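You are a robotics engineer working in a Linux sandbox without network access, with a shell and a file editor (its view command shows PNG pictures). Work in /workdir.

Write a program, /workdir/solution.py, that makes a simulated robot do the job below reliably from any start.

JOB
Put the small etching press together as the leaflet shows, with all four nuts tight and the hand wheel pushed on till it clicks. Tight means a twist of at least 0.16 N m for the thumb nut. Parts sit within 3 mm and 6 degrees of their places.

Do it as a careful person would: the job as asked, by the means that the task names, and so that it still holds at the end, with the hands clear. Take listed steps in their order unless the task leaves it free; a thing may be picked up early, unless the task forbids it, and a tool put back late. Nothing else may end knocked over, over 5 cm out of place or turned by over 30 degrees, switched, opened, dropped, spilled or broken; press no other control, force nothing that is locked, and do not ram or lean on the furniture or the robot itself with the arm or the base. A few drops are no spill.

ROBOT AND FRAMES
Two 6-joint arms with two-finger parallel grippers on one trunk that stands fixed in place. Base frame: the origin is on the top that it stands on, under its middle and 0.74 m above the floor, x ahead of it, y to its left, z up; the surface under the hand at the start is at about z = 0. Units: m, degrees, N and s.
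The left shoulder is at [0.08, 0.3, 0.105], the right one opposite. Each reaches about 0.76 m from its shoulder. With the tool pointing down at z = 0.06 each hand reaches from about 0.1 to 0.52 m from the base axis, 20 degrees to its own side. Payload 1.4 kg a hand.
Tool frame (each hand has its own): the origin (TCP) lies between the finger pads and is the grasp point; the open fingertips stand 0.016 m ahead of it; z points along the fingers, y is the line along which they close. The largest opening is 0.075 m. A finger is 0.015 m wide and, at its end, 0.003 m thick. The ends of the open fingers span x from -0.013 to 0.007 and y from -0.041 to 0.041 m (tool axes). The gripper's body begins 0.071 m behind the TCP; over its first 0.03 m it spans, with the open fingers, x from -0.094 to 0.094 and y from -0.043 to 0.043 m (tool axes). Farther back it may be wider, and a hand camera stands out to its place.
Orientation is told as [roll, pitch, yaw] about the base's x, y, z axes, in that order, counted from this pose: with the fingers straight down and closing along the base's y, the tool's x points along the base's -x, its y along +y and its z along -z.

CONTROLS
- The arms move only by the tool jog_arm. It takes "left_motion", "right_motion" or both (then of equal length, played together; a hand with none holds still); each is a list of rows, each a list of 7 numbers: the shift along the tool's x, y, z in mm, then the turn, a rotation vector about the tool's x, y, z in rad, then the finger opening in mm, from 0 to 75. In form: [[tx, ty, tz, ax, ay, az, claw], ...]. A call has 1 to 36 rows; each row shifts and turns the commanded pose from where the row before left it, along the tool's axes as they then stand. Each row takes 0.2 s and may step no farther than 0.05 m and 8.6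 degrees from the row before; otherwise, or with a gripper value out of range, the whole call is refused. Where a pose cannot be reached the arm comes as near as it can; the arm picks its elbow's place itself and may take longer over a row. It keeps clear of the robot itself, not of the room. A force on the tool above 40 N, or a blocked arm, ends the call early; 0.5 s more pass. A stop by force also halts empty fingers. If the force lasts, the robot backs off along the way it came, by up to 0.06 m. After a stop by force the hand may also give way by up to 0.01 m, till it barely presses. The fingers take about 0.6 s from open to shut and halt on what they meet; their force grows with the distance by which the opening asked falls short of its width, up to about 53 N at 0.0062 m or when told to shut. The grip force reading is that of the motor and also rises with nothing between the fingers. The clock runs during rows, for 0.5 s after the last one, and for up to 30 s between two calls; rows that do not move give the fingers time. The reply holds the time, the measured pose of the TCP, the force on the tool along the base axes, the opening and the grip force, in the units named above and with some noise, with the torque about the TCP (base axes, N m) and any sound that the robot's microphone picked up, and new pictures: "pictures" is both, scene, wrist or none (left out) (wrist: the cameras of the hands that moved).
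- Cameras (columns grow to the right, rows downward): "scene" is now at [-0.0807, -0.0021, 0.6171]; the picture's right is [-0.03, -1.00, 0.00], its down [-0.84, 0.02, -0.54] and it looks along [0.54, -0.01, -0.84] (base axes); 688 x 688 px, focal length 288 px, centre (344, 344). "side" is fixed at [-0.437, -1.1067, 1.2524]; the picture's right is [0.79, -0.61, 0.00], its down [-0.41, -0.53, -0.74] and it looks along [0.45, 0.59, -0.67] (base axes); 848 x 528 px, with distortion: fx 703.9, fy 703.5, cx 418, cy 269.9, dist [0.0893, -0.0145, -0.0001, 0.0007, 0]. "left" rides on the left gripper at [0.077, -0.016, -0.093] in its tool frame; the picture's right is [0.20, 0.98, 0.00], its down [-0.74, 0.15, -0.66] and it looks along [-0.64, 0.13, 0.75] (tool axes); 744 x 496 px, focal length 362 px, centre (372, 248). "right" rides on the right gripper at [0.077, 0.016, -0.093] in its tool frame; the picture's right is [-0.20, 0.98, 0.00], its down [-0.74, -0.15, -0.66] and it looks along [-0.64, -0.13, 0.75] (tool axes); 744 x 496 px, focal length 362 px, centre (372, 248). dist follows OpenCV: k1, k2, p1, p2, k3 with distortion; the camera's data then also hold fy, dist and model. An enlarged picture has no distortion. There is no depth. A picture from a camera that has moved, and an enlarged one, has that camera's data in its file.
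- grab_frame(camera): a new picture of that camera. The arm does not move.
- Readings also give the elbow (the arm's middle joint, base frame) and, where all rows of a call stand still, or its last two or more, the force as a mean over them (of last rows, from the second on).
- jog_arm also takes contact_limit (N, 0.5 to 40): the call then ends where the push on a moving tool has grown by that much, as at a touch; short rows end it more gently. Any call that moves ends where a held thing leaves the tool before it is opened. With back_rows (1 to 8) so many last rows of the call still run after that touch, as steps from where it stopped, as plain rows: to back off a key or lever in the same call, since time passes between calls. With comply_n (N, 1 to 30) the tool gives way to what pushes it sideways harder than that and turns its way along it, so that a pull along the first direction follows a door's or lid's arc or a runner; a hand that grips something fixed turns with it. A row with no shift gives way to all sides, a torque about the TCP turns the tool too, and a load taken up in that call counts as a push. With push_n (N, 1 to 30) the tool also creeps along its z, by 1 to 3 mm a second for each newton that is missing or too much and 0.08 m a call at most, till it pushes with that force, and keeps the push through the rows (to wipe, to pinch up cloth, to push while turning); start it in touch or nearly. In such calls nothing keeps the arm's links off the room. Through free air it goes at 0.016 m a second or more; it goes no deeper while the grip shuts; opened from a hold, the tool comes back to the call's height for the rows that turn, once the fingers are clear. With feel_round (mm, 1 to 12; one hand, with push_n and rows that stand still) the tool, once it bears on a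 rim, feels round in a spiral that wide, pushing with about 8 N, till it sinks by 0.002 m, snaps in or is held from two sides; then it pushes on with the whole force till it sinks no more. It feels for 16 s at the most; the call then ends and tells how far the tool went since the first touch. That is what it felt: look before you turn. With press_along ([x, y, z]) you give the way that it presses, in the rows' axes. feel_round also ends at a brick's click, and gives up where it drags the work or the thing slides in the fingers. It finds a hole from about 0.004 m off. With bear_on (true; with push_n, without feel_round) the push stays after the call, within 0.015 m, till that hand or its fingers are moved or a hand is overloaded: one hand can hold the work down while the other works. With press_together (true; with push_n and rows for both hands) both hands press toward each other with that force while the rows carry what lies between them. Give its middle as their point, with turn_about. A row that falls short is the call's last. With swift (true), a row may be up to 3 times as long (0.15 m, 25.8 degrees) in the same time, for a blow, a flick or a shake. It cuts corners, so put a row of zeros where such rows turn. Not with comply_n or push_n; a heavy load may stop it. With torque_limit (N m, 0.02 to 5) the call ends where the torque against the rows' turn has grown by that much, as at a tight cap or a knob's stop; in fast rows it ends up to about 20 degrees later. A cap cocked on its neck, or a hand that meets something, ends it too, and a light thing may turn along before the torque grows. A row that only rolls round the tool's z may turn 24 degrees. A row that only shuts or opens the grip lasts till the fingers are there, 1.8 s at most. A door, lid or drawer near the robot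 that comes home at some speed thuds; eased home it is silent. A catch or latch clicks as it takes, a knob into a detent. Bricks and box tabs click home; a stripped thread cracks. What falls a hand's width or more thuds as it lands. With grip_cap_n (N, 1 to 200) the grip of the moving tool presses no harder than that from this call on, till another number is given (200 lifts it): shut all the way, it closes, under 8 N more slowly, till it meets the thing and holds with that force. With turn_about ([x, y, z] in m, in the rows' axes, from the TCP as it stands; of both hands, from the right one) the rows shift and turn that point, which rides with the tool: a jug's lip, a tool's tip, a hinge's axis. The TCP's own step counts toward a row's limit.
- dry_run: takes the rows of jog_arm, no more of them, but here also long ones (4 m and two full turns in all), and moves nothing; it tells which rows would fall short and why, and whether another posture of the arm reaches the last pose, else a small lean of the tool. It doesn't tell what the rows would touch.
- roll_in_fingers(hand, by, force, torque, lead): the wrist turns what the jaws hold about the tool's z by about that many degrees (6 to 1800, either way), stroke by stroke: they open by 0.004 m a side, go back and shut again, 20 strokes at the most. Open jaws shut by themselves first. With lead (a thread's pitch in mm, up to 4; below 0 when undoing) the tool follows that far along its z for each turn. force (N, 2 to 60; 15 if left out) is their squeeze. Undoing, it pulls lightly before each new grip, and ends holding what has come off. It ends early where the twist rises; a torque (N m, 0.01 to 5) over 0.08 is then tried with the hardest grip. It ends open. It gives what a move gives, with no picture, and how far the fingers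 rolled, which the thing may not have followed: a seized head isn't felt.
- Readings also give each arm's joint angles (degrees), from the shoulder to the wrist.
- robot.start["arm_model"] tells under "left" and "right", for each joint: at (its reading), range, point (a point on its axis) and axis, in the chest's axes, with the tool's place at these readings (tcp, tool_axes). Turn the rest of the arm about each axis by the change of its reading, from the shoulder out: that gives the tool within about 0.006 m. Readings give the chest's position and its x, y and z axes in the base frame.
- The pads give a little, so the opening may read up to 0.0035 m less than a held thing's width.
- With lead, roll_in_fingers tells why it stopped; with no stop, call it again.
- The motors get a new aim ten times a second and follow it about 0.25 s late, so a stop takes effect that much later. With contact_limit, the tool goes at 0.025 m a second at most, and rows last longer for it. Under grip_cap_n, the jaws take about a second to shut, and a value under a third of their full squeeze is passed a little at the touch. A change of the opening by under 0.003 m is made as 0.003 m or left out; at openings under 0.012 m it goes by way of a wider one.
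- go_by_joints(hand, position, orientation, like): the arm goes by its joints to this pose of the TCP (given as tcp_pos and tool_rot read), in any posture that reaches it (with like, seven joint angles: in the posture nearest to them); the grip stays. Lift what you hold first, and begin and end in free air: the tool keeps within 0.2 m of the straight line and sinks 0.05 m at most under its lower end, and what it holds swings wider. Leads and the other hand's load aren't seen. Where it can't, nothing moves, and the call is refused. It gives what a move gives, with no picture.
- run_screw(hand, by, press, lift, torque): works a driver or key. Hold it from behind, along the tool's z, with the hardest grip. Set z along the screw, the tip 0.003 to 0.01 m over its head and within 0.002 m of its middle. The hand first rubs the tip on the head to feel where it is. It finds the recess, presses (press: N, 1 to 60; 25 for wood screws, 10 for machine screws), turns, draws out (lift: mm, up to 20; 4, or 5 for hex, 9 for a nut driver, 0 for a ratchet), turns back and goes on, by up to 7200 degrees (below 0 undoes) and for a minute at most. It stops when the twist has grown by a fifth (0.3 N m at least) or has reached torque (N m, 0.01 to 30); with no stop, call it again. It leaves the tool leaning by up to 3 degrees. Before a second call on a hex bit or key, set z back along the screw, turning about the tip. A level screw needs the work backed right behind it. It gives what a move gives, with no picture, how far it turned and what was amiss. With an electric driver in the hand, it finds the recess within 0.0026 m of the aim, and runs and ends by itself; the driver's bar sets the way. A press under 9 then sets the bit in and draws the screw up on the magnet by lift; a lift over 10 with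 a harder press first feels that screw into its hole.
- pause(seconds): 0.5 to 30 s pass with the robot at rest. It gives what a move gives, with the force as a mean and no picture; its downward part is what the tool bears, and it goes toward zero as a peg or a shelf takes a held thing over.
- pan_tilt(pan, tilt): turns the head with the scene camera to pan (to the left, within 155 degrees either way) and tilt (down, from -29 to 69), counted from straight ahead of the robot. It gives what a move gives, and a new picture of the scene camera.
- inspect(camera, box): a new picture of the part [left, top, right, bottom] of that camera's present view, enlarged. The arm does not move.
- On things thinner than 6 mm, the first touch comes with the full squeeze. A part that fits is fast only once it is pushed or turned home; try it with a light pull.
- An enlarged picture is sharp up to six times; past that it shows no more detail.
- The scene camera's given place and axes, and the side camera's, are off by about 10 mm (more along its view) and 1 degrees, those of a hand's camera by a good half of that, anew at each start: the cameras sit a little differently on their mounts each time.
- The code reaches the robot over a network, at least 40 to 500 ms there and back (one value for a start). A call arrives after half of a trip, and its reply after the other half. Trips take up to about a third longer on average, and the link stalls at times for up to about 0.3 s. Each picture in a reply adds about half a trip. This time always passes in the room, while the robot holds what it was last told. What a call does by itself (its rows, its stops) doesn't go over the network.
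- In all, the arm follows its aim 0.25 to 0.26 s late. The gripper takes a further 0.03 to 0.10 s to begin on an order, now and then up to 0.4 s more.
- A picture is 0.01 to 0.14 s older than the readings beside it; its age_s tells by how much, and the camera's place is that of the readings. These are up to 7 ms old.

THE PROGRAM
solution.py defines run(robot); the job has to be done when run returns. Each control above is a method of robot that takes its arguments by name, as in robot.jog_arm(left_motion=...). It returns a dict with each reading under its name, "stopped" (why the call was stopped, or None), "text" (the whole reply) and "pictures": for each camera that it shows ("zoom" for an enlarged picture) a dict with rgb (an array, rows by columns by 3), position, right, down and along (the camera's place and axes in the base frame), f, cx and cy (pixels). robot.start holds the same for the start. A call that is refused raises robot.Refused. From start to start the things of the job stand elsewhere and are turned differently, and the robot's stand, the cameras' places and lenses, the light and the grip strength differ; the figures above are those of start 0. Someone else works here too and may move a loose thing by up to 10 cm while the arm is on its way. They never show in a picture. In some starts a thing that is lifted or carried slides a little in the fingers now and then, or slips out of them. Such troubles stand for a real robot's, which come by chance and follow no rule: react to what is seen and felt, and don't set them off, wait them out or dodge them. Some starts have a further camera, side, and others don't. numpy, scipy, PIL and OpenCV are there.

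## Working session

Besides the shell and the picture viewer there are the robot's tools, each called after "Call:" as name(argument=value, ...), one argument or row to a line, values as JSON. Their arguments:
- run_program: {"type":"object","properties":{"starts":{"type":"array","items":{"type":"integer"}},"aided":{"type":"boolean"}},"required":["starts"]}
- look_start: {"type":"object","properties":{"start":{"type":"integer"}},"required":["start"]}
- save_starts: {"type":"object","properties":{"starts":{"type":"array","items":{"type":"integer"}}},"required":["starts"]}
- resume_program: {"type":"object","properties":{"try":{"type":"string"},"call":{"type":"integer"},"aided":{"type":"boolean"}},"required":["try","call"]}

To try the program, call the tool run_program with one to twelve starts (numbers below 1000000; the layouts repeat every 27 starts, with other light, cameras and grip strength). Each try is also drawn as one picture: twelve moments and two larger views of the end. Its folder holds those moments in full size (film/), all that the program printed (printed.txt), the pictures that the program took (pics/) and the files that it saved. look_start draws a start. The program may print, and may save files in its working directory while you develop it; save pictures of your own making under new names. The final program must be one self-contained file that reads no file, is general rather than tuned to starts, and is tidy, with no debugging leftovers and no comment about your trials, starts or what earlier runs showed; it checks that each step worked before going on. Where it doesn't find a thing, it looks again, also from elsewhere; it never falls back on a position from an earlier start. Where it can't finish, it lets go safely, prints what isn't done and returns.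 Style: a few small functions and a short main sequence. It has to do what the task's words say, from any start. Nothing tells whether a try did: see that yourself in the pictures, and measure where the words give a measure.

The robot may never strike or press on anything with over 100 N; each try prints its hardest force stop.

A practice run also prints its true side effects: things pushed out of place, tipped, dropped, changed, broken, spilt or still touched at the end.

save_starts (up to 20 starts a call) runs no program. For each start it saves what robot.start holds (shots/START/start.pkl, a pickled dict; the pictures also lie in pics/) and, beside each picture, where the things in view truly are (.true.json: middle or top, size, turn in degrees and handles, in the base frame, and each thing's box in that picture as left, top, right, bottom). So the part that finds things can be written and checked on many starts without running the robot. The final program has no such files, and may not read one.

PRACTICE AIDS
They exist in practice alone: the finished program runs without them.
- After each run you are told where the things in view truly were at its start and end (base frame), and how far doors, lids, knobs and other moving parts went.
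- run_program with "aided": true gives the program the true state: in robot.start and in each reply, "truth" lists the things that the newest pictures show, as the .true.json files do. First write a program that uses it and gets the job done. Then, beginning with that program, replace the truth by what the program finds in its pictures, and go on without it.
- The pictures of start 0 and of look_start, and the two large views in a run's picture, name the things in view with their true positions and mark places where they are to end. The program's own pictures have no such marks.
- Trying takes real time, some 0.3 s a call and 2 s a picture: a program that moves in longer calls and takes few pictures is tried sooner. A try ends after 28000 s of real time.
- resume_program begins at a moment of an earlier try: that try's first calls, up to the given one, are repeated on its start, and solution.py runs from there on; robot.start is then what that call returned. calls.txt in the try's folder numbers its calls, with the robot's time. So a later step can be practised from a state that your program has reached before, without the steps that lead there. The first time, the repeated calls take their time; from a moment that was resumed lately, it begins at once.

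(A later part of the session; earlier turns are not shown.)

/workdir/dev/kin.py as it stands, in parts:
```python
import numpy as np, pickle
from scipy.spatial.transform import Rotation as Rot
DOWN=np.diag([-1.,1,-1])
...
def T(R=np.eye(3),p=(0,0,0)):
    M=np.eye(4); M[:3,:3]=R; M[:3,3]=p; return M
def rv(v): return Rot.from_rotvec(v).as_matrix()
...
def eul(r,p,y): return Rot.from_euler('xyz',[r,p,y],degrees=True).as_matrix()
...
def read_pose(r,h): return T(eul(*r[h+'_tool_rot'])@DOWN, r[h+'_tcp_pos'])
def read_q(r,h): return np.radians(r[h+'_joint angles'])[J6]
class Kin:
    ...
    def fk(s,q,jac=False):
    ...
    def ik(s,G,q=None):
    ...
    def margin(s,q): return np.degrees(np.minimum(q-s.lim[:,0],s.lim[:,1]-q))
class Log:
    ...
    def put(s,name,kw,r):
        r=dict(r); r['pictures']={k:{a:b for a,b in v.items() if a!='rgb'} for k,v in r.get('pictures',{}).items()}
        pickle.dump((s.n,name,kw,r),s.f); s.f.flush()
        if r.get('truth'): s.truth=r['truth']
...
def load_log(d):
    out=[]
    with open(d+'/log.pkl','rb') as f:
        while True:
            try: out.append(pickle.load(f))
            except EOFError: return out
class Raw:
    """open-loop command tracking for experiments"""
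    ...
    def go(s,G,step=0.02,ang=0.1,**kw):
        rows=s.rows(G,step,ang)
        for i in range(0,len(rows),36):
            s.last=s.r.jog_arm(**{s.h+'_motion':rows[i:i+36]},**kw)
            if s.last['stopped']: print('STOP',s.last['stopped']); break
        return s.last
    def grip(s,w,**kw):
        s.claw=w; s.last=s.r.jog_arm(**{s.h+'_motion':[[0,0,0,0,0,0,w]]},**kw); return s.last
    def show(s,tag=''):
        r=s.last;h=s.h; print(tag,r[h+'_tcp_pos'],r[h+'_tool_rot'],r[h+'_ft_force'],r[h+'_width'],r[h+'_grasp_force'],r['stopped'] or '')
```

```bash
cd /workdir && python3 -c "import matplotlib; print(matplotlib.__version__)"; python3 -c "import cv2,scipy,numpy; print(cv2.__version__,scipy.__version__,numpy.__version__)"; cat > dev/plot.py <<'EOF'
import numpy as np, cv2
COL=[(200,0,0),(0,140,0),(0,0,220),(0,140,200),(160,0,160),(90,90,90)]
def panel(series,title='',w=420,h=260,line=True):
    im=np.full((h,w,3),255,np.uint8)
    X=np.concatenate([s[0] for s in series]);Y=np.concatenate([s[1] for s in series])
    x0,x1,y0,y1=X.min(),X.max()+1e-9,Y.min(),Y.max()+1e-9
    f=lambda x,y:np.c_[45+(np.asarray(x)-x0)/(x1-x0)*(w-55),h-20-(np.asarray(y)-y0)/(y1-y0)*(h-40)].astype(np.int32)
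    for y in np.linspace(y0,y1,5):
        p=f([x0,x1],[y,y]); cv2.line(im,tuple(p[0]),tuple(p[1]),(220,220,220)); cv2.putText(im,f'{y:.3g}',(0,int(p[0,1])+4),0,0.38,(0,0,0))
    for x in np.linspace(x0,x1,4):
        p=f([x],[y0]); cv2.putText(im,f'{x:.3g}',(int(p[0,0])-22,h-4),0,0.38,(0,0,0))
    for s,c in zip(series,COL*3):
        p=f(*s)
        if line: cv2.polylines(im,[p],False,c,1,cv2.LINE_AA)
        for q in p: cv2.circle(im,tuple(int(v) for v in q),1 if line else 2,c,-1)
    cv2.putText(im,title,(50,12),0,0.45,(0,0,0)); return im
def grid(ims,n,path='/tmp/m.png'):
    ims=list(ims); h=max(i.shape[0] for i in ims); w=max(i.shape[1] for i in ims)
    ims=[np.pad(i,((0,h-i.shape[0]),(0,w-i.shape[1]),(0,0))) for i in ims]
    while len(ims)%n: ims.append(np.zeros_like(ims[0]))
    cv2.imwrite(path,np.vstack([np.hstack(ims[i:i+n]) for i in range(0,len(ims),n)])[...,::-1])
EOF
cat > dev/a1.py <<'EOF'
from kin import *; from plot import *
lg_=load_log('/workdir/runs/004_start0'); st=lg_[0][3]; ims=[]
for h in ('left','right'):
    K=Kin(st,h); cmd=read_pose(st,h); QC=[];Q=[];TAU=[]
    for n,name,kw,r in lg_[1:]:
        for row in kw.get(h+'_motion',[]): cmd=cmd@T(rv(row[3:6]),np.array(row[:3])/1e3)
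        q=K.ik(read_pose(r,h),read_q(r,h)); QC.append(K.ik(cmd,q)); Q.append(q)
        TAU.append(K.fk(q,True)[1].T@np.r_[r[h+'_ft_force'],r[h+'_moment']])
    QC,Q,TAU=np.degrees(QC),np.degrees(Q),np.array(TAU); E=QC-Q
    for j in range(6):
        ims.append(panel([(np.arange(len(E)),E[:,j]),(np.arange(1,len(E)),np.clip(np.diff(Q[:,j]),-1,1))],f'{h} j{j+1} cmd-q, dq',w=620,h=200))
        c=np.polyfit(E[:,j],TAU[:,j],1); print(h,j+1,'tau=',c.round(3),'res',np.std(TAU[:,j]-np.polyval(c,E[:,j])).round(3))
grid(ims,3)
EOF
cd dev && python3 a1.py
```

```text
4.12.0 1.16.1 2.3.5
left 1 tau= [-0.607 -0.094] res 0.171
left 2 tau= [0.022 0.084] res 0.5
left 3 tau= [-1.481 -0.058] res 0.709
left 4 tau= [-0.507 -0.052] res 0.79
left 5 tau= [-0.091  0.01 ] res 0.207
left 6 tau= [-0.063 -0.012] res 0.083
right 1 tau= [-0.565  0.038] res 0.224
right 2 tau= [0.046 0.085] res 0.743
right 3 tau= [-1.677  0.264] res 0.889
right 4 tau= [0.001 0.281] res 1.134
right 5 tau= [-0.106 -0.014] res 0.146
right 6 tau= [-0.069  0.026] res 0.076Traceback (most recent call last):
  File "<string>", line 1, in <module>
    import matplotlib; print(matplotlib.__version__)
    ^^^^^^^^^^^^^^^^^
ModuleNotFoundError: No module named 'matplotlib'
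```

View /tmp/m.png

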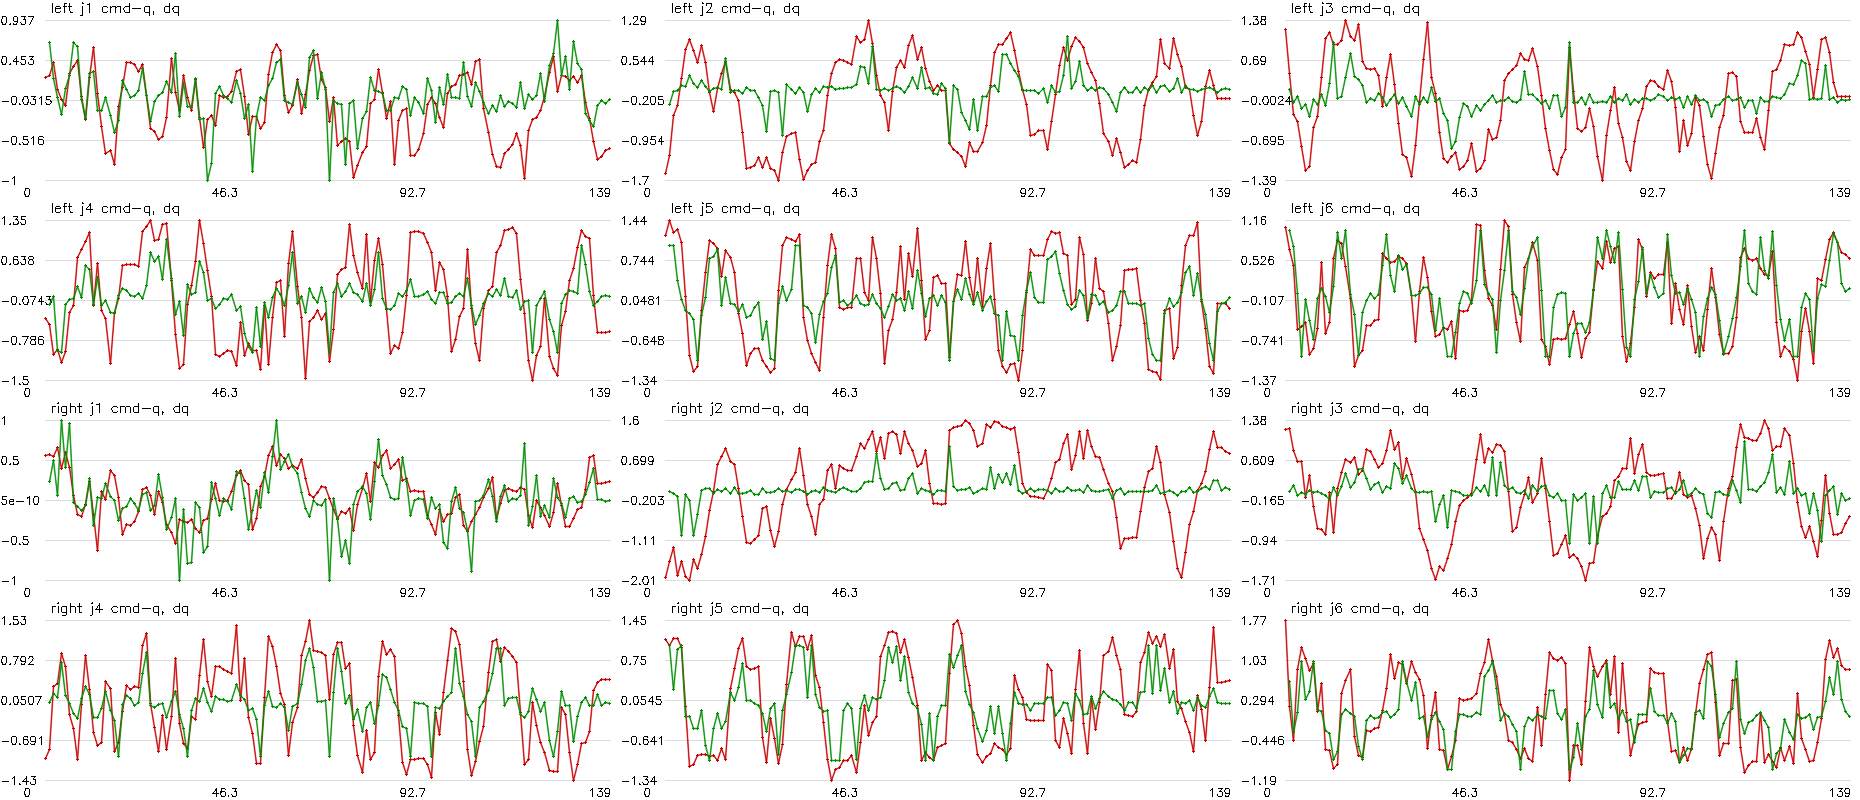

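```bash
cd /workdir/dev && cat > a1.py <<'EOF'
from kin import *; from plot import *
np.set_printoptions(linewidth=200,suppress=True)
lg_=load_log('/workdir/runs/004_start0'); st=lg_[0][3]; S=[[] for j in range(6)]; S2=[[] for j in range(6)]
for h in ('left','right'):
    K=Kin(st,h); cmd=read_pose(st,h); QC=[];Q=[];TAU=[];F=[];JJ=[]
    for n,name,kw,r in lg_[1:]:
        for row in kw.get(h+'_motion',[]): cmd=cmd@T(rv(row[3:6]),np.array(row[:3])/1e3)
        q=K.ik(read_pose(r,h),read_q(r,h)); QC.append(K.ik(cmd,q)); Q.append(q); JJ.append(K.fk(q,True)[1]); F.append(np.r_[r[h+'_ft_force'],r[h+'_moment']])
    QC,Q=np.degrees(QC),np.degrees(Q); E=QC-Q
    print(np.diff(Q,axis=0)[19:25].round(2))
    for j in range(6):
        u=QC[1:,j]-Q[:-1,j]; dq=np.diff(Q[:,j]); k=np.abs(u)<3
        for a in (np.arange(len(u))<69,np.arange(len(u))>69):
            S[j].append((u[k&a],dq[k&a]))
            m=a&(np.abs(u)<[.3,.7,.7,.7,.5,.3][j]); S2[j].append((np.diff(QC[:,j])[m],dq[m]))
grid([panel(S[j],f'j{j+1} dq vs cmd-qold',line=False,w=330) for j in range(6)]+[panel(S2[j],f'j{j+1} stuck dq vs dcmd',line=False,w=330) for j in range(6)],6)
EOF
python3 a1.py; ls -l --time-style=full-iso ../runs/004_start0 | cut -c30-
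```

```text
[[ 0.1   0.03 -0.05  0.1  -0.26 -0.11]
 [-0.   -0.03  0.02  0.   -0.22 -0.01]
 [ 0.02 -0.03 -0.02 -0.   -0.09 -0.08]
 [ 0.08 -0.15  0.12  0.03  0.   -0.02]
 [ 0.35 -0.31  0.04 -0.04 -0.64  0.45]
 [ 0.03 -0.8  -0.09  0.18 -0.33  0.93]]
[[-0.08 -0.02  0.26  0.13  0.05 -0.08]
 [ 0.01  0.01  0.04  0.08  0.05  0.01]
 [-0.04 -0.08  0.14 -0.06 -0.   -0.04]
 [-0.13 -0.09  0.17  0.01 -0.04 -0.02]
 [ 0.07  0.07 -0.02  0.53 -0.18  0.07]
 [ 0.09 -0.04  0.1   0.93 -0.49  0.09]]

580 1970-01-01 00:00:00.000000000 +0000 calls.txt
096 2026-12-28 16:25:42.658560574 +0000 film
939 1970-01-01 00:00:00.000000000 +0000 film.png
470 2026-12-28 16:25:33.474560290 +0000 log.pkl
096 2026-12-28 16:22:22.956277031 +0000 pics
  0 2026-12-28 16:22:22.909932110 +0000 printed.txt
957 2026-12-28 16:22:22.586970429 +0000 solution.py
```

View /tmp/m.png

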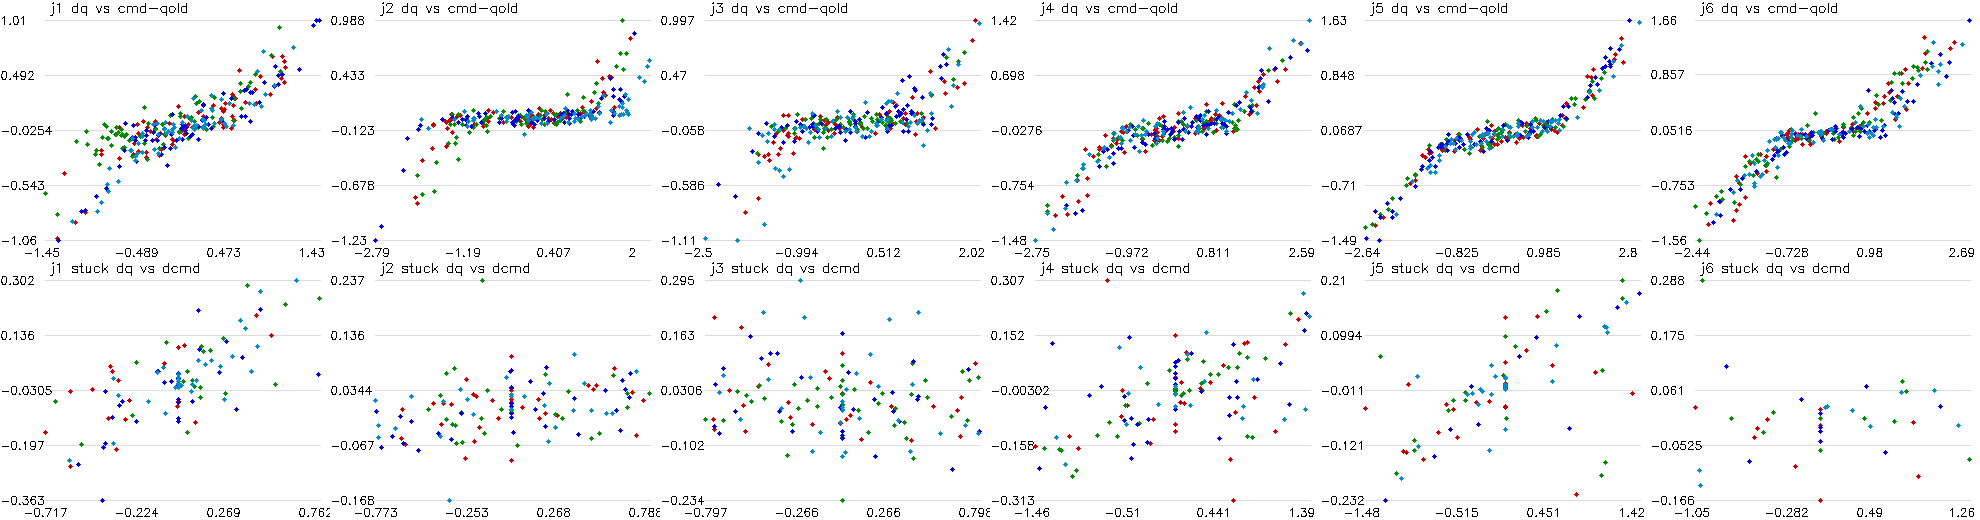

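```bash
cd /workdir
cat > solution.py <<'EOF'
import sys; sys.path.insert(0,'/workdir/dev')
from kin import *
def run(robot):
    robot=Log(robot); L,R=Raw(robot,'left'),Raw(robot,'right')
    def at(A,p,yaw,out=0,pic=True):
        G=T(eul(0,0,yaw)@eul(0,-out,0)@DOWN,p); m=A.K.margin(A.K.ik(G)).min()
        if m<1: print('skip',p,yaw,m); return
        A.go(G,step=0.03,ang=0.14)
        if pic: robot.grab_frame(camera=A.h); print(robot.n,A.h,p,yaw,out)
    def zoom(cam,box): robot.inspect(camera=cam,box=box); print(robot.n,'zoom',cam)
    at(L,[0.33,0.325,0.08],0); at(L,[0.325,0.25,0.08],0); at(L,[0.32,0.29,0.08],-90); at(L,[0.44,0.314,0.08],-90); at(L,[0.44,0.314,0.08],0)
    at(R,[0.39,-0.37,0.06],0); zoom('right',[222,50,522,300]); at(R,[0.26,-0.312,0.09],0); at(R,[0.29,-0.19,0.08],90); at(R,[0.375,-0.17,0.07],90); at(R,[0.36,-0.17,0.07],0)
    at(R,[0.33,-0.17,0.06],0,35); at(R,[0.26,-0.38,0.06],90,40)
    at(R,[0.25,-0.25,0.15],30); at(L,[0.25,0.25,0.15],-30)
    for A,views in ((R,[([0.25,-0.06,0.15],45,0),([0.22,0.0,0.145],10,3),([0.33,-0.09,0.15],90,0),([0.3,0.0,0.16],50,15),([0.33,0.03,0.15],30,22),([0.36,0.0,0.14],120,8),([0.2,-0.1,0.1],45,0)]),
                    (L,[([0.27,0.1,0.15],-45,0),([0.24,0.05,0.15],0,0),([0.34,0.12,0.15],-90,0),([0.31,0.06,0.14],-52,3),([0.33,0.04,0.17],-45,20),([0.3,0.03,0.14],38,0),([0.2,0.15,0.1],-40,0)])):
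        for v in views: at(A,*v)
        s=1 if A is L else -1
        at(A,[0.2,s*0.12,0.07],-s*90,pic=False)
        for w in (75,56,28,16,0):
            A.grip(w); A.show(); robot.grab_frame(camera=A.h); print(robot.n,'w',w)
            if w in (75,0): zoom('scene',[215,270,345,430] if A is L else [335,270,465,430])
        A.grip(75); at(A,[0.2,s*0.12,0.07],0); zoom('scene',[215,270,345,430] if A is L else [335,270,465,430])
        at(A,[0.25,s*0.25,0.15],0,pic=False)
EOF
```

```text
(no output)
```

Call:
run_program(
  starts=[0],
  aided=true,
)

```text
start 0: the program ran to its end; ended at 103 s after 89 calls; force stops 0; side effects: none; picture: runs/005_start0/film.png
truly, at the start (base frame, m): press frame middle [0.338, 0.038, 0.05], turned -142.0 degrees; lower roller middle [0.325, 0.25, 0.019], turned -93.0 degrees; bed plate middle [0.449, 0.314, 0.016], turned -93.0 degrees; felt pad middle [0.295, -0.19, 0.015], turned -90.0 degrees; top roller middle [0.32, 0.325, 0.019], turned -93.0 degrees; bearing bar middle [0.375, -0.17, 0.016], turned -90.0 degrees; bearing bar middle [0.44, -0.17, 0.016], turned -90.0 degrees; thumb nut middle [0.475, -0.396, 0.007], turned -137.0 degrees; thumb nut middle [0.355, -0.453, 0.007], turned 162.0 degrees; thumb nut middle [0.466, -0.269, 0.012], turned -141.0 degrees; thumb nut middle [0.4, -0.367, 0.009], turned 139.0 degrees; hand wheel middle [0.259, -0.312, 0.02], turned -92.0 degrees; roller tray middle [0.374, 0.318, 0.007], turned -93.0 degrees; fittings tray middle [0.365, -0.23, 0.008], turned -90.0 degrees; yellow t-shirt middle [0.603, -0.371, 0.032], its own corners (two of the hem, then the upper outer ends) [[0.524, -0.375, 0.001], [0.596, -0.367, 0.001], [0.652, -0.469,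 0.001], [0.548, -0.294, 0.001]], the middle of its top edge [0.687, -0.393, 0.005], 21% lying open; fern print tea towel middle [0.614, 0.472, 0.029], its own corners [[0.506, 0.504, 0.001], [0.582, 0.408, 0.001], [0.649, 0.411, 0.001], [0.599, 0.562, 0.001]], 22% lying open
truly, at the end (base frame, m): press frame middle [0.338, 0.038, 0.05], turned -142.0 degrees; lower roller middle [0.325, 0.25, 0.019], turned -93.0 degrees; bed plate middle [0.449, 0.314, 0.016], turned -93.0 degrees; felt pad middle [0.295, -0.19, 0.015], turned -90.0 degrees; top roller middle [0.32, 0.325, 0.019], turned -93.0 degrees; bearing bar middle [0.375, -0.17, 0.016], turned -90.0 degrees; bearing bar middle [0.44, -0.17, 0.016], turned -90.0 degrees; thumb nut middle [0.475, -0.396, 0.007], turned -137.0 degrees; thumb nut middle [0.355, -0.453, 0.007], turned 162.0 degrees; thumb nut middle [0.466, -0.269, 0.012], turned -141.0 degrees; thumb nut middle [0.4, -0.367, 0.009], turned 139.0 degrees; hand wheel middle [0.259, -0.312, 0.02], turned -92.0 degrees; fittings tray middle [0.365, -0.23, 0.008], turned -90.0 degrees; roller tray middle [0.374, 0.318, 0.007], turned -93.0 degrees; gift tray middle [0.325, -0.37, -0.185], turned -90.0 degrees; yellow t-shirt middle [0.603, -0.371, 0.032], its own corners (two of the hem, then the upper outer ends) [[0.524, -0.375, 0.001], [0.596, -0.367, 0.001], [0.652, -0.469, 0.001], [0.548, -0.294, 0.001]], the middle of its top edge [0.687, -0.393, 0.005], 21% lying open
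2 left [0.33, 0.325, 0.08] 0 0
4 left [0.325, 0.25, 0.08] 0 0
6 left [0.32, 0.29, 0.08] -90 0
8 left [0.44, 0.314, 0.08] -90 0
10 left [0.44, 0.314, 0.08] 0 0
12 right [0.39, -0.37, 0.06] 0 0
13 zoom right
15 right [0.26, -0.312, 0.09] 0 0
17 right [0.29, -0.19, 0.08] 90 0
19 right [0.375, -0.17, 0.07] 90 0
21 right [0.36, -0.17, 0.07] 0 0
23 right [0.33, -0.17, 0.06] 0 35
skip [0.26, -0.38, 0.06] 90 -16.96408059373311
25 right [0.25, -0.25, 0.15] 30 0
27 left [0.25, 0.25, 0.15] -30 0
29 right [0.25, -0.06, 0.15] 45 0
31 right [0.22, 0.0, 0.145] 10 3
33 right [0.33, -0.09, 0.15] 90 0
35 right [0.3, 0.0, 0.16] 50 15
37 right [0.33, 0.03, 0.15] 30 22
skip [0.36, 0.0, 0.14] 120 -2.954519734099552
39 right [0.2, -0.1, 0.1] 45 0
 [0.2004, -0.1218, 0.0691] [0.0, 1.4, 89.1] [3.1, 3.9, -0.2] 0.0752 0.0 
42 w 75
43 zoom scene
 [0.2003, -0.1218, 0.0691] [0.0, 1.4, 89.1] [3.5, 4.6, 0.8] 0.056 0.2 
45 w 56
 [0.2002, -0.1218, 0.0691] [0.0, 1.4, 89.1] [3.6, 4.4, 1.2] 0.028 0.1 
47 w 28
 [0.2001, -0.1218, 0.069] [0.1, 1.4, 89.2] [3.7, 4.6, 0.4] 0.016 0.1 
49 w 16
 [0.2, -0.1218, 0.069] [0.1, 1.4, 89.2] [3.8, 3.7, 0.3] 0.0 41.2 
51 w 0
52 zoom scene
55 right [0.2, -0.12, 0.07] 0 0
56 zoom scene
59 left [0.27, 0.1, 0.15] -45 0
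61 left [0.24, 0.05, 0.15] 0 0
63 left [0.34, 0.12, 0.15] -90 0
65 left [0.31, 0.06, 0.14] -52 3
67 left [0.33, 0.04, 0.17] -45 20
69 left [0.3, 0.03, 0.14] 38 0
71 left [0.2, 0.15, 0.1] -40 0
 [0.2021, 0.122, 0.0768] [1.0, 0.1, -89.0] [1.3, -0.6, 3.7] 0.0752 0.0 
74 w 75
75 zoom scene
 [0.2019, 0.1221, 0.0766] [0.9, 0.1, -89.1] [1.2, 0.7, 4.0] 0.056 0.0 
77 w 56
 [0.2018, 0.1222, 0.0765] [0.9, 0.2, -89.2] [0.4, 1.0, 2.8] 0.028 0.2 
79 w 28
 [0.2017, 0.1222, 0.0764] [0.9, 0.2, -89.2] [0.9, 1.4, 2.9] 0.016 0.0 
81 w 16
 [0.2016, 0.1222, 0.0763] [0.9, 0.2, -89.3] [1.4, 0.7, 3.0] 0.0 40.8 
83 w 0
84 zoom scene
87 left [0.2, 0.12, 0.07] 0 0
88 zoom scene
```

```bash
cd /workdir/dev && ls ../runs/005_start0/pics | grep png | tr '\n' ' '; cat >> kin.py <<'EOF'
import glob as _g, cv2 as _cv
def shots(run):
    """call number -> (picture dict with rgb, reply) for a logged run"""
    d=_g.glob(f'/workdir/runs/{run:03d}_*')[0]; files=sorted(f for f in _g.glob(d+'/pics/*.png') if not f.split('/')[-1].startswith('000'))
    L=load_log(d); out={}; i=0; last=L[0][3]
    for n,name,kw,r in L[1:]:
        if 'left_tcp_pos' in r: last=r
        for k,p in sorted(r['pictures'].items()):
            if i<len(files): out[n]=dict(p,file=files[i],cam=kw.get('camera',k),reply=last,truth=r.get('truth'))
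            i+=1
    return out
def rgb(p): return _cv.imread(p['file'])[...,::-1].copy()
EOF
python3 - <<'EOF'
from kin import *; from plot import *
S=shots(5)
grid([cv2.resize(rgb(S[n]),None,fx=.8,fy=.8) for n in (2,6,12,15,19,23,29,35,65)],3)
grid([cv2.resize(rgb(S[n]),None,fx=.8,fy=.8) for n in (42,47,51,43,52,56)],3,'/tmp/m2.png')
EOF
```

```text
000_left.png 000_right.png 000_scene.png 000_side.png 002_left.png 004_left.png 007_left.png 009_left.png 012_left.png 014_right.png 015_zoom.png 017_right.png 020_right.png 022_right.png 025_right.png 027_right.png 029_right.png 032_left.png 034_right.png 036_right.png 039_right.png 041_right.png 043_right.png 046_right.png 049_right.png 050_zoom.png 053_right.png 055_right.png 057_right.png 059_right.png 060_zoom.png 064_right.png 065_zoom.png 069_left.png 072_left.png 074_left.png 077_left.png 079_left.png 082_left.png 084_left.png 088_left.png 089_zoom.png 091_left.png 093_left.png 096_left.png 098_left.png 099_zoom.png 103_left.png 104_zoom.png 
```

View /tmp/m.png

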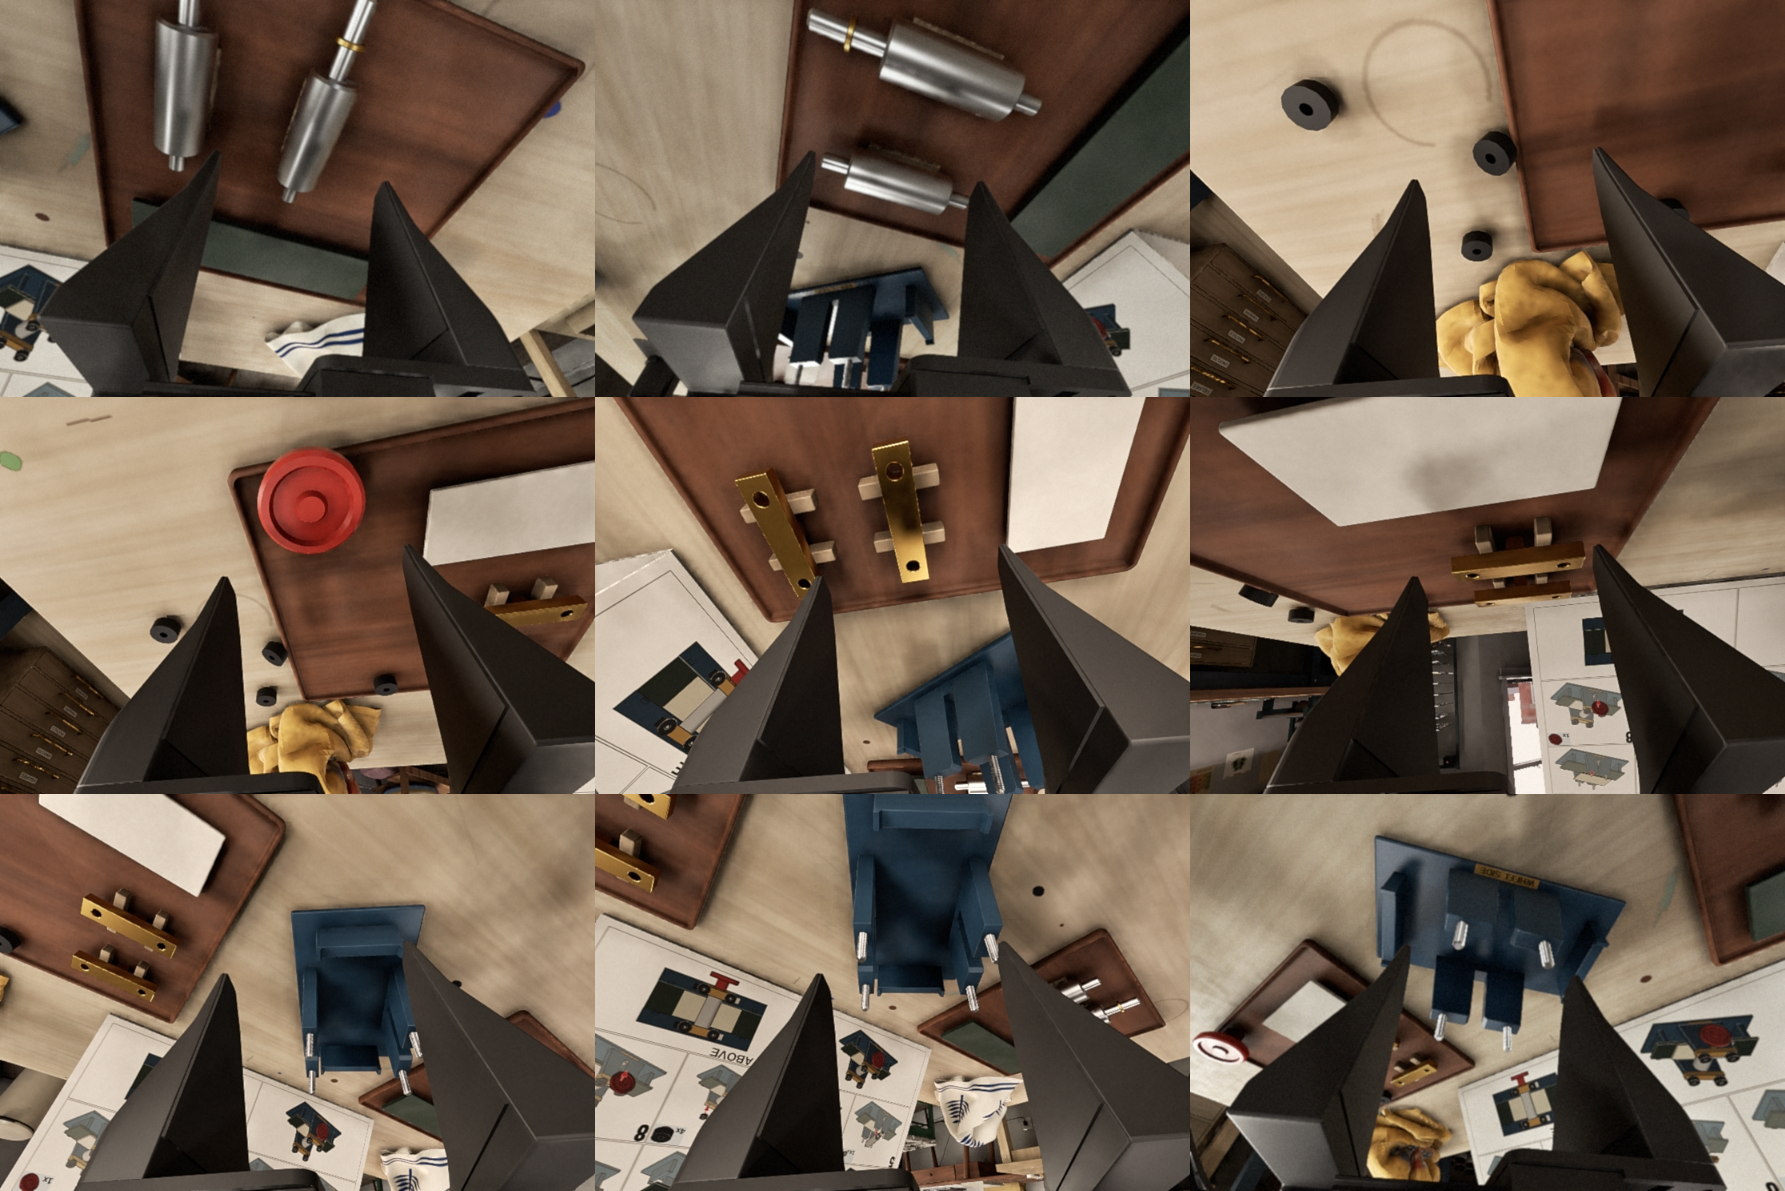

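View /tmp/m2.png

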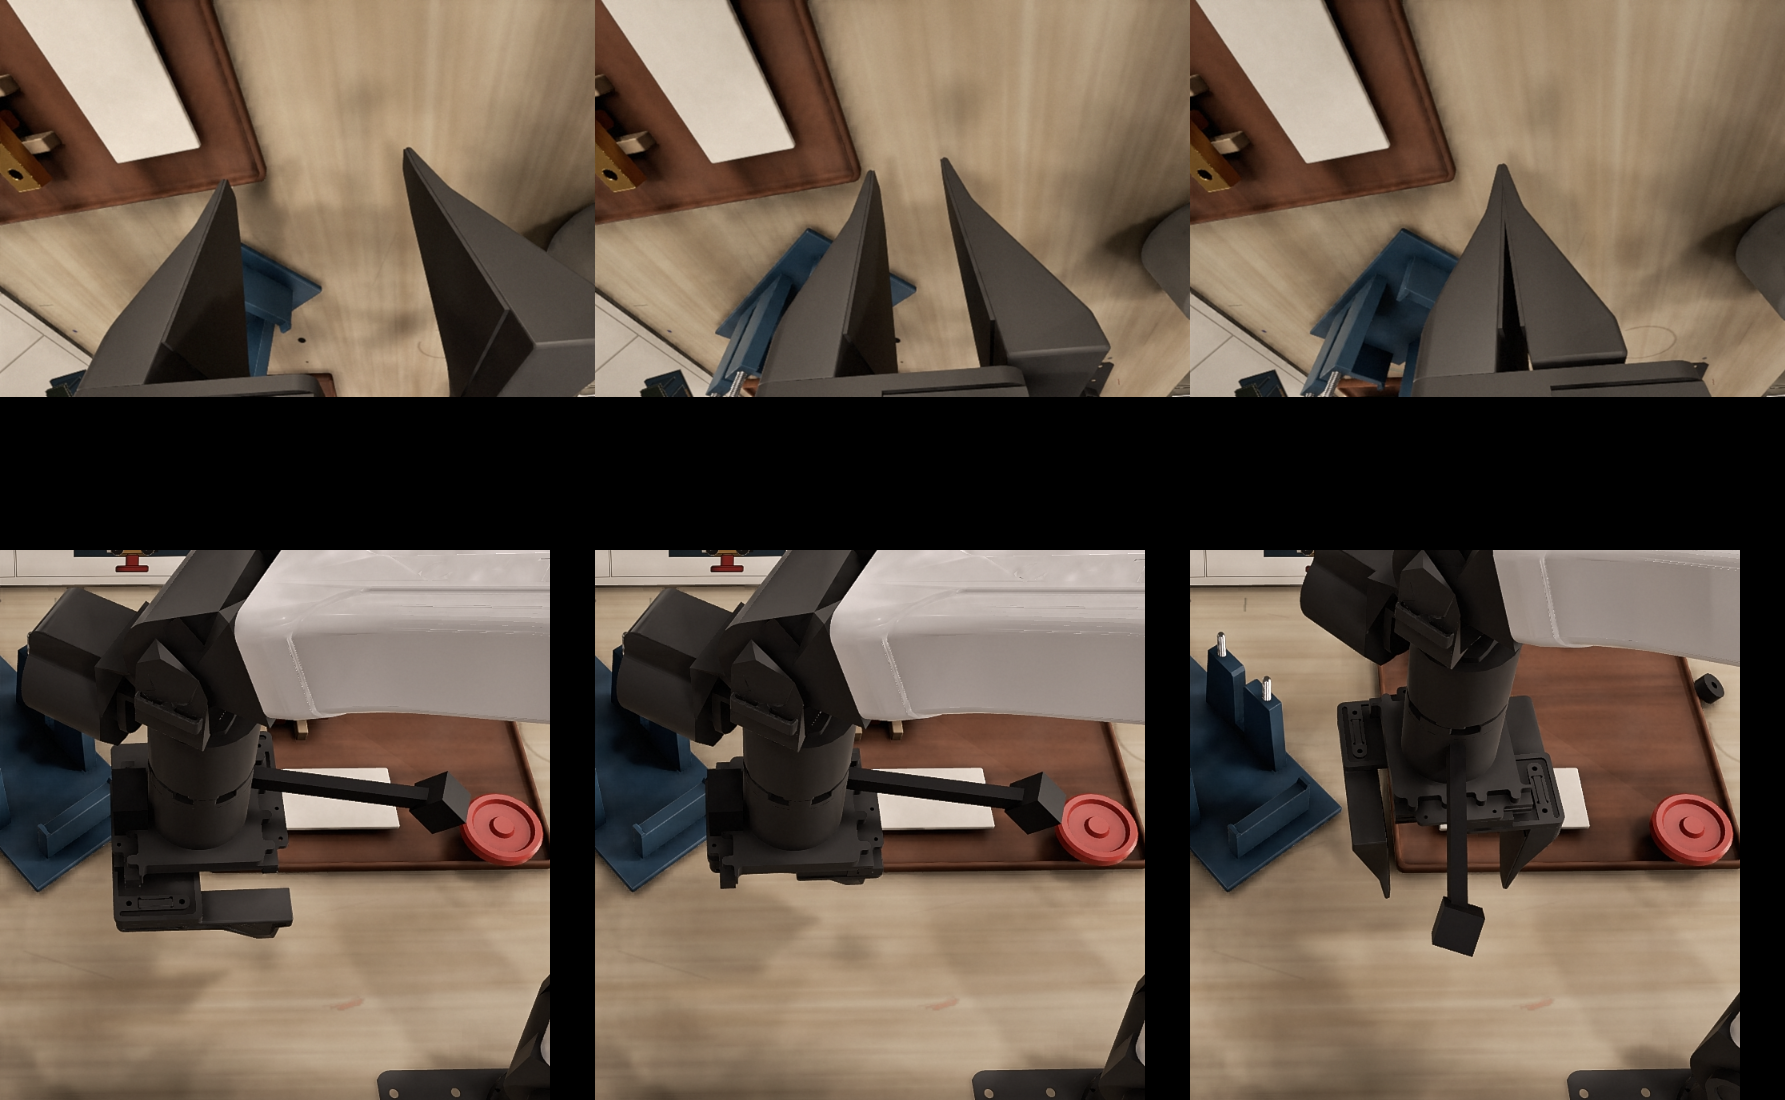

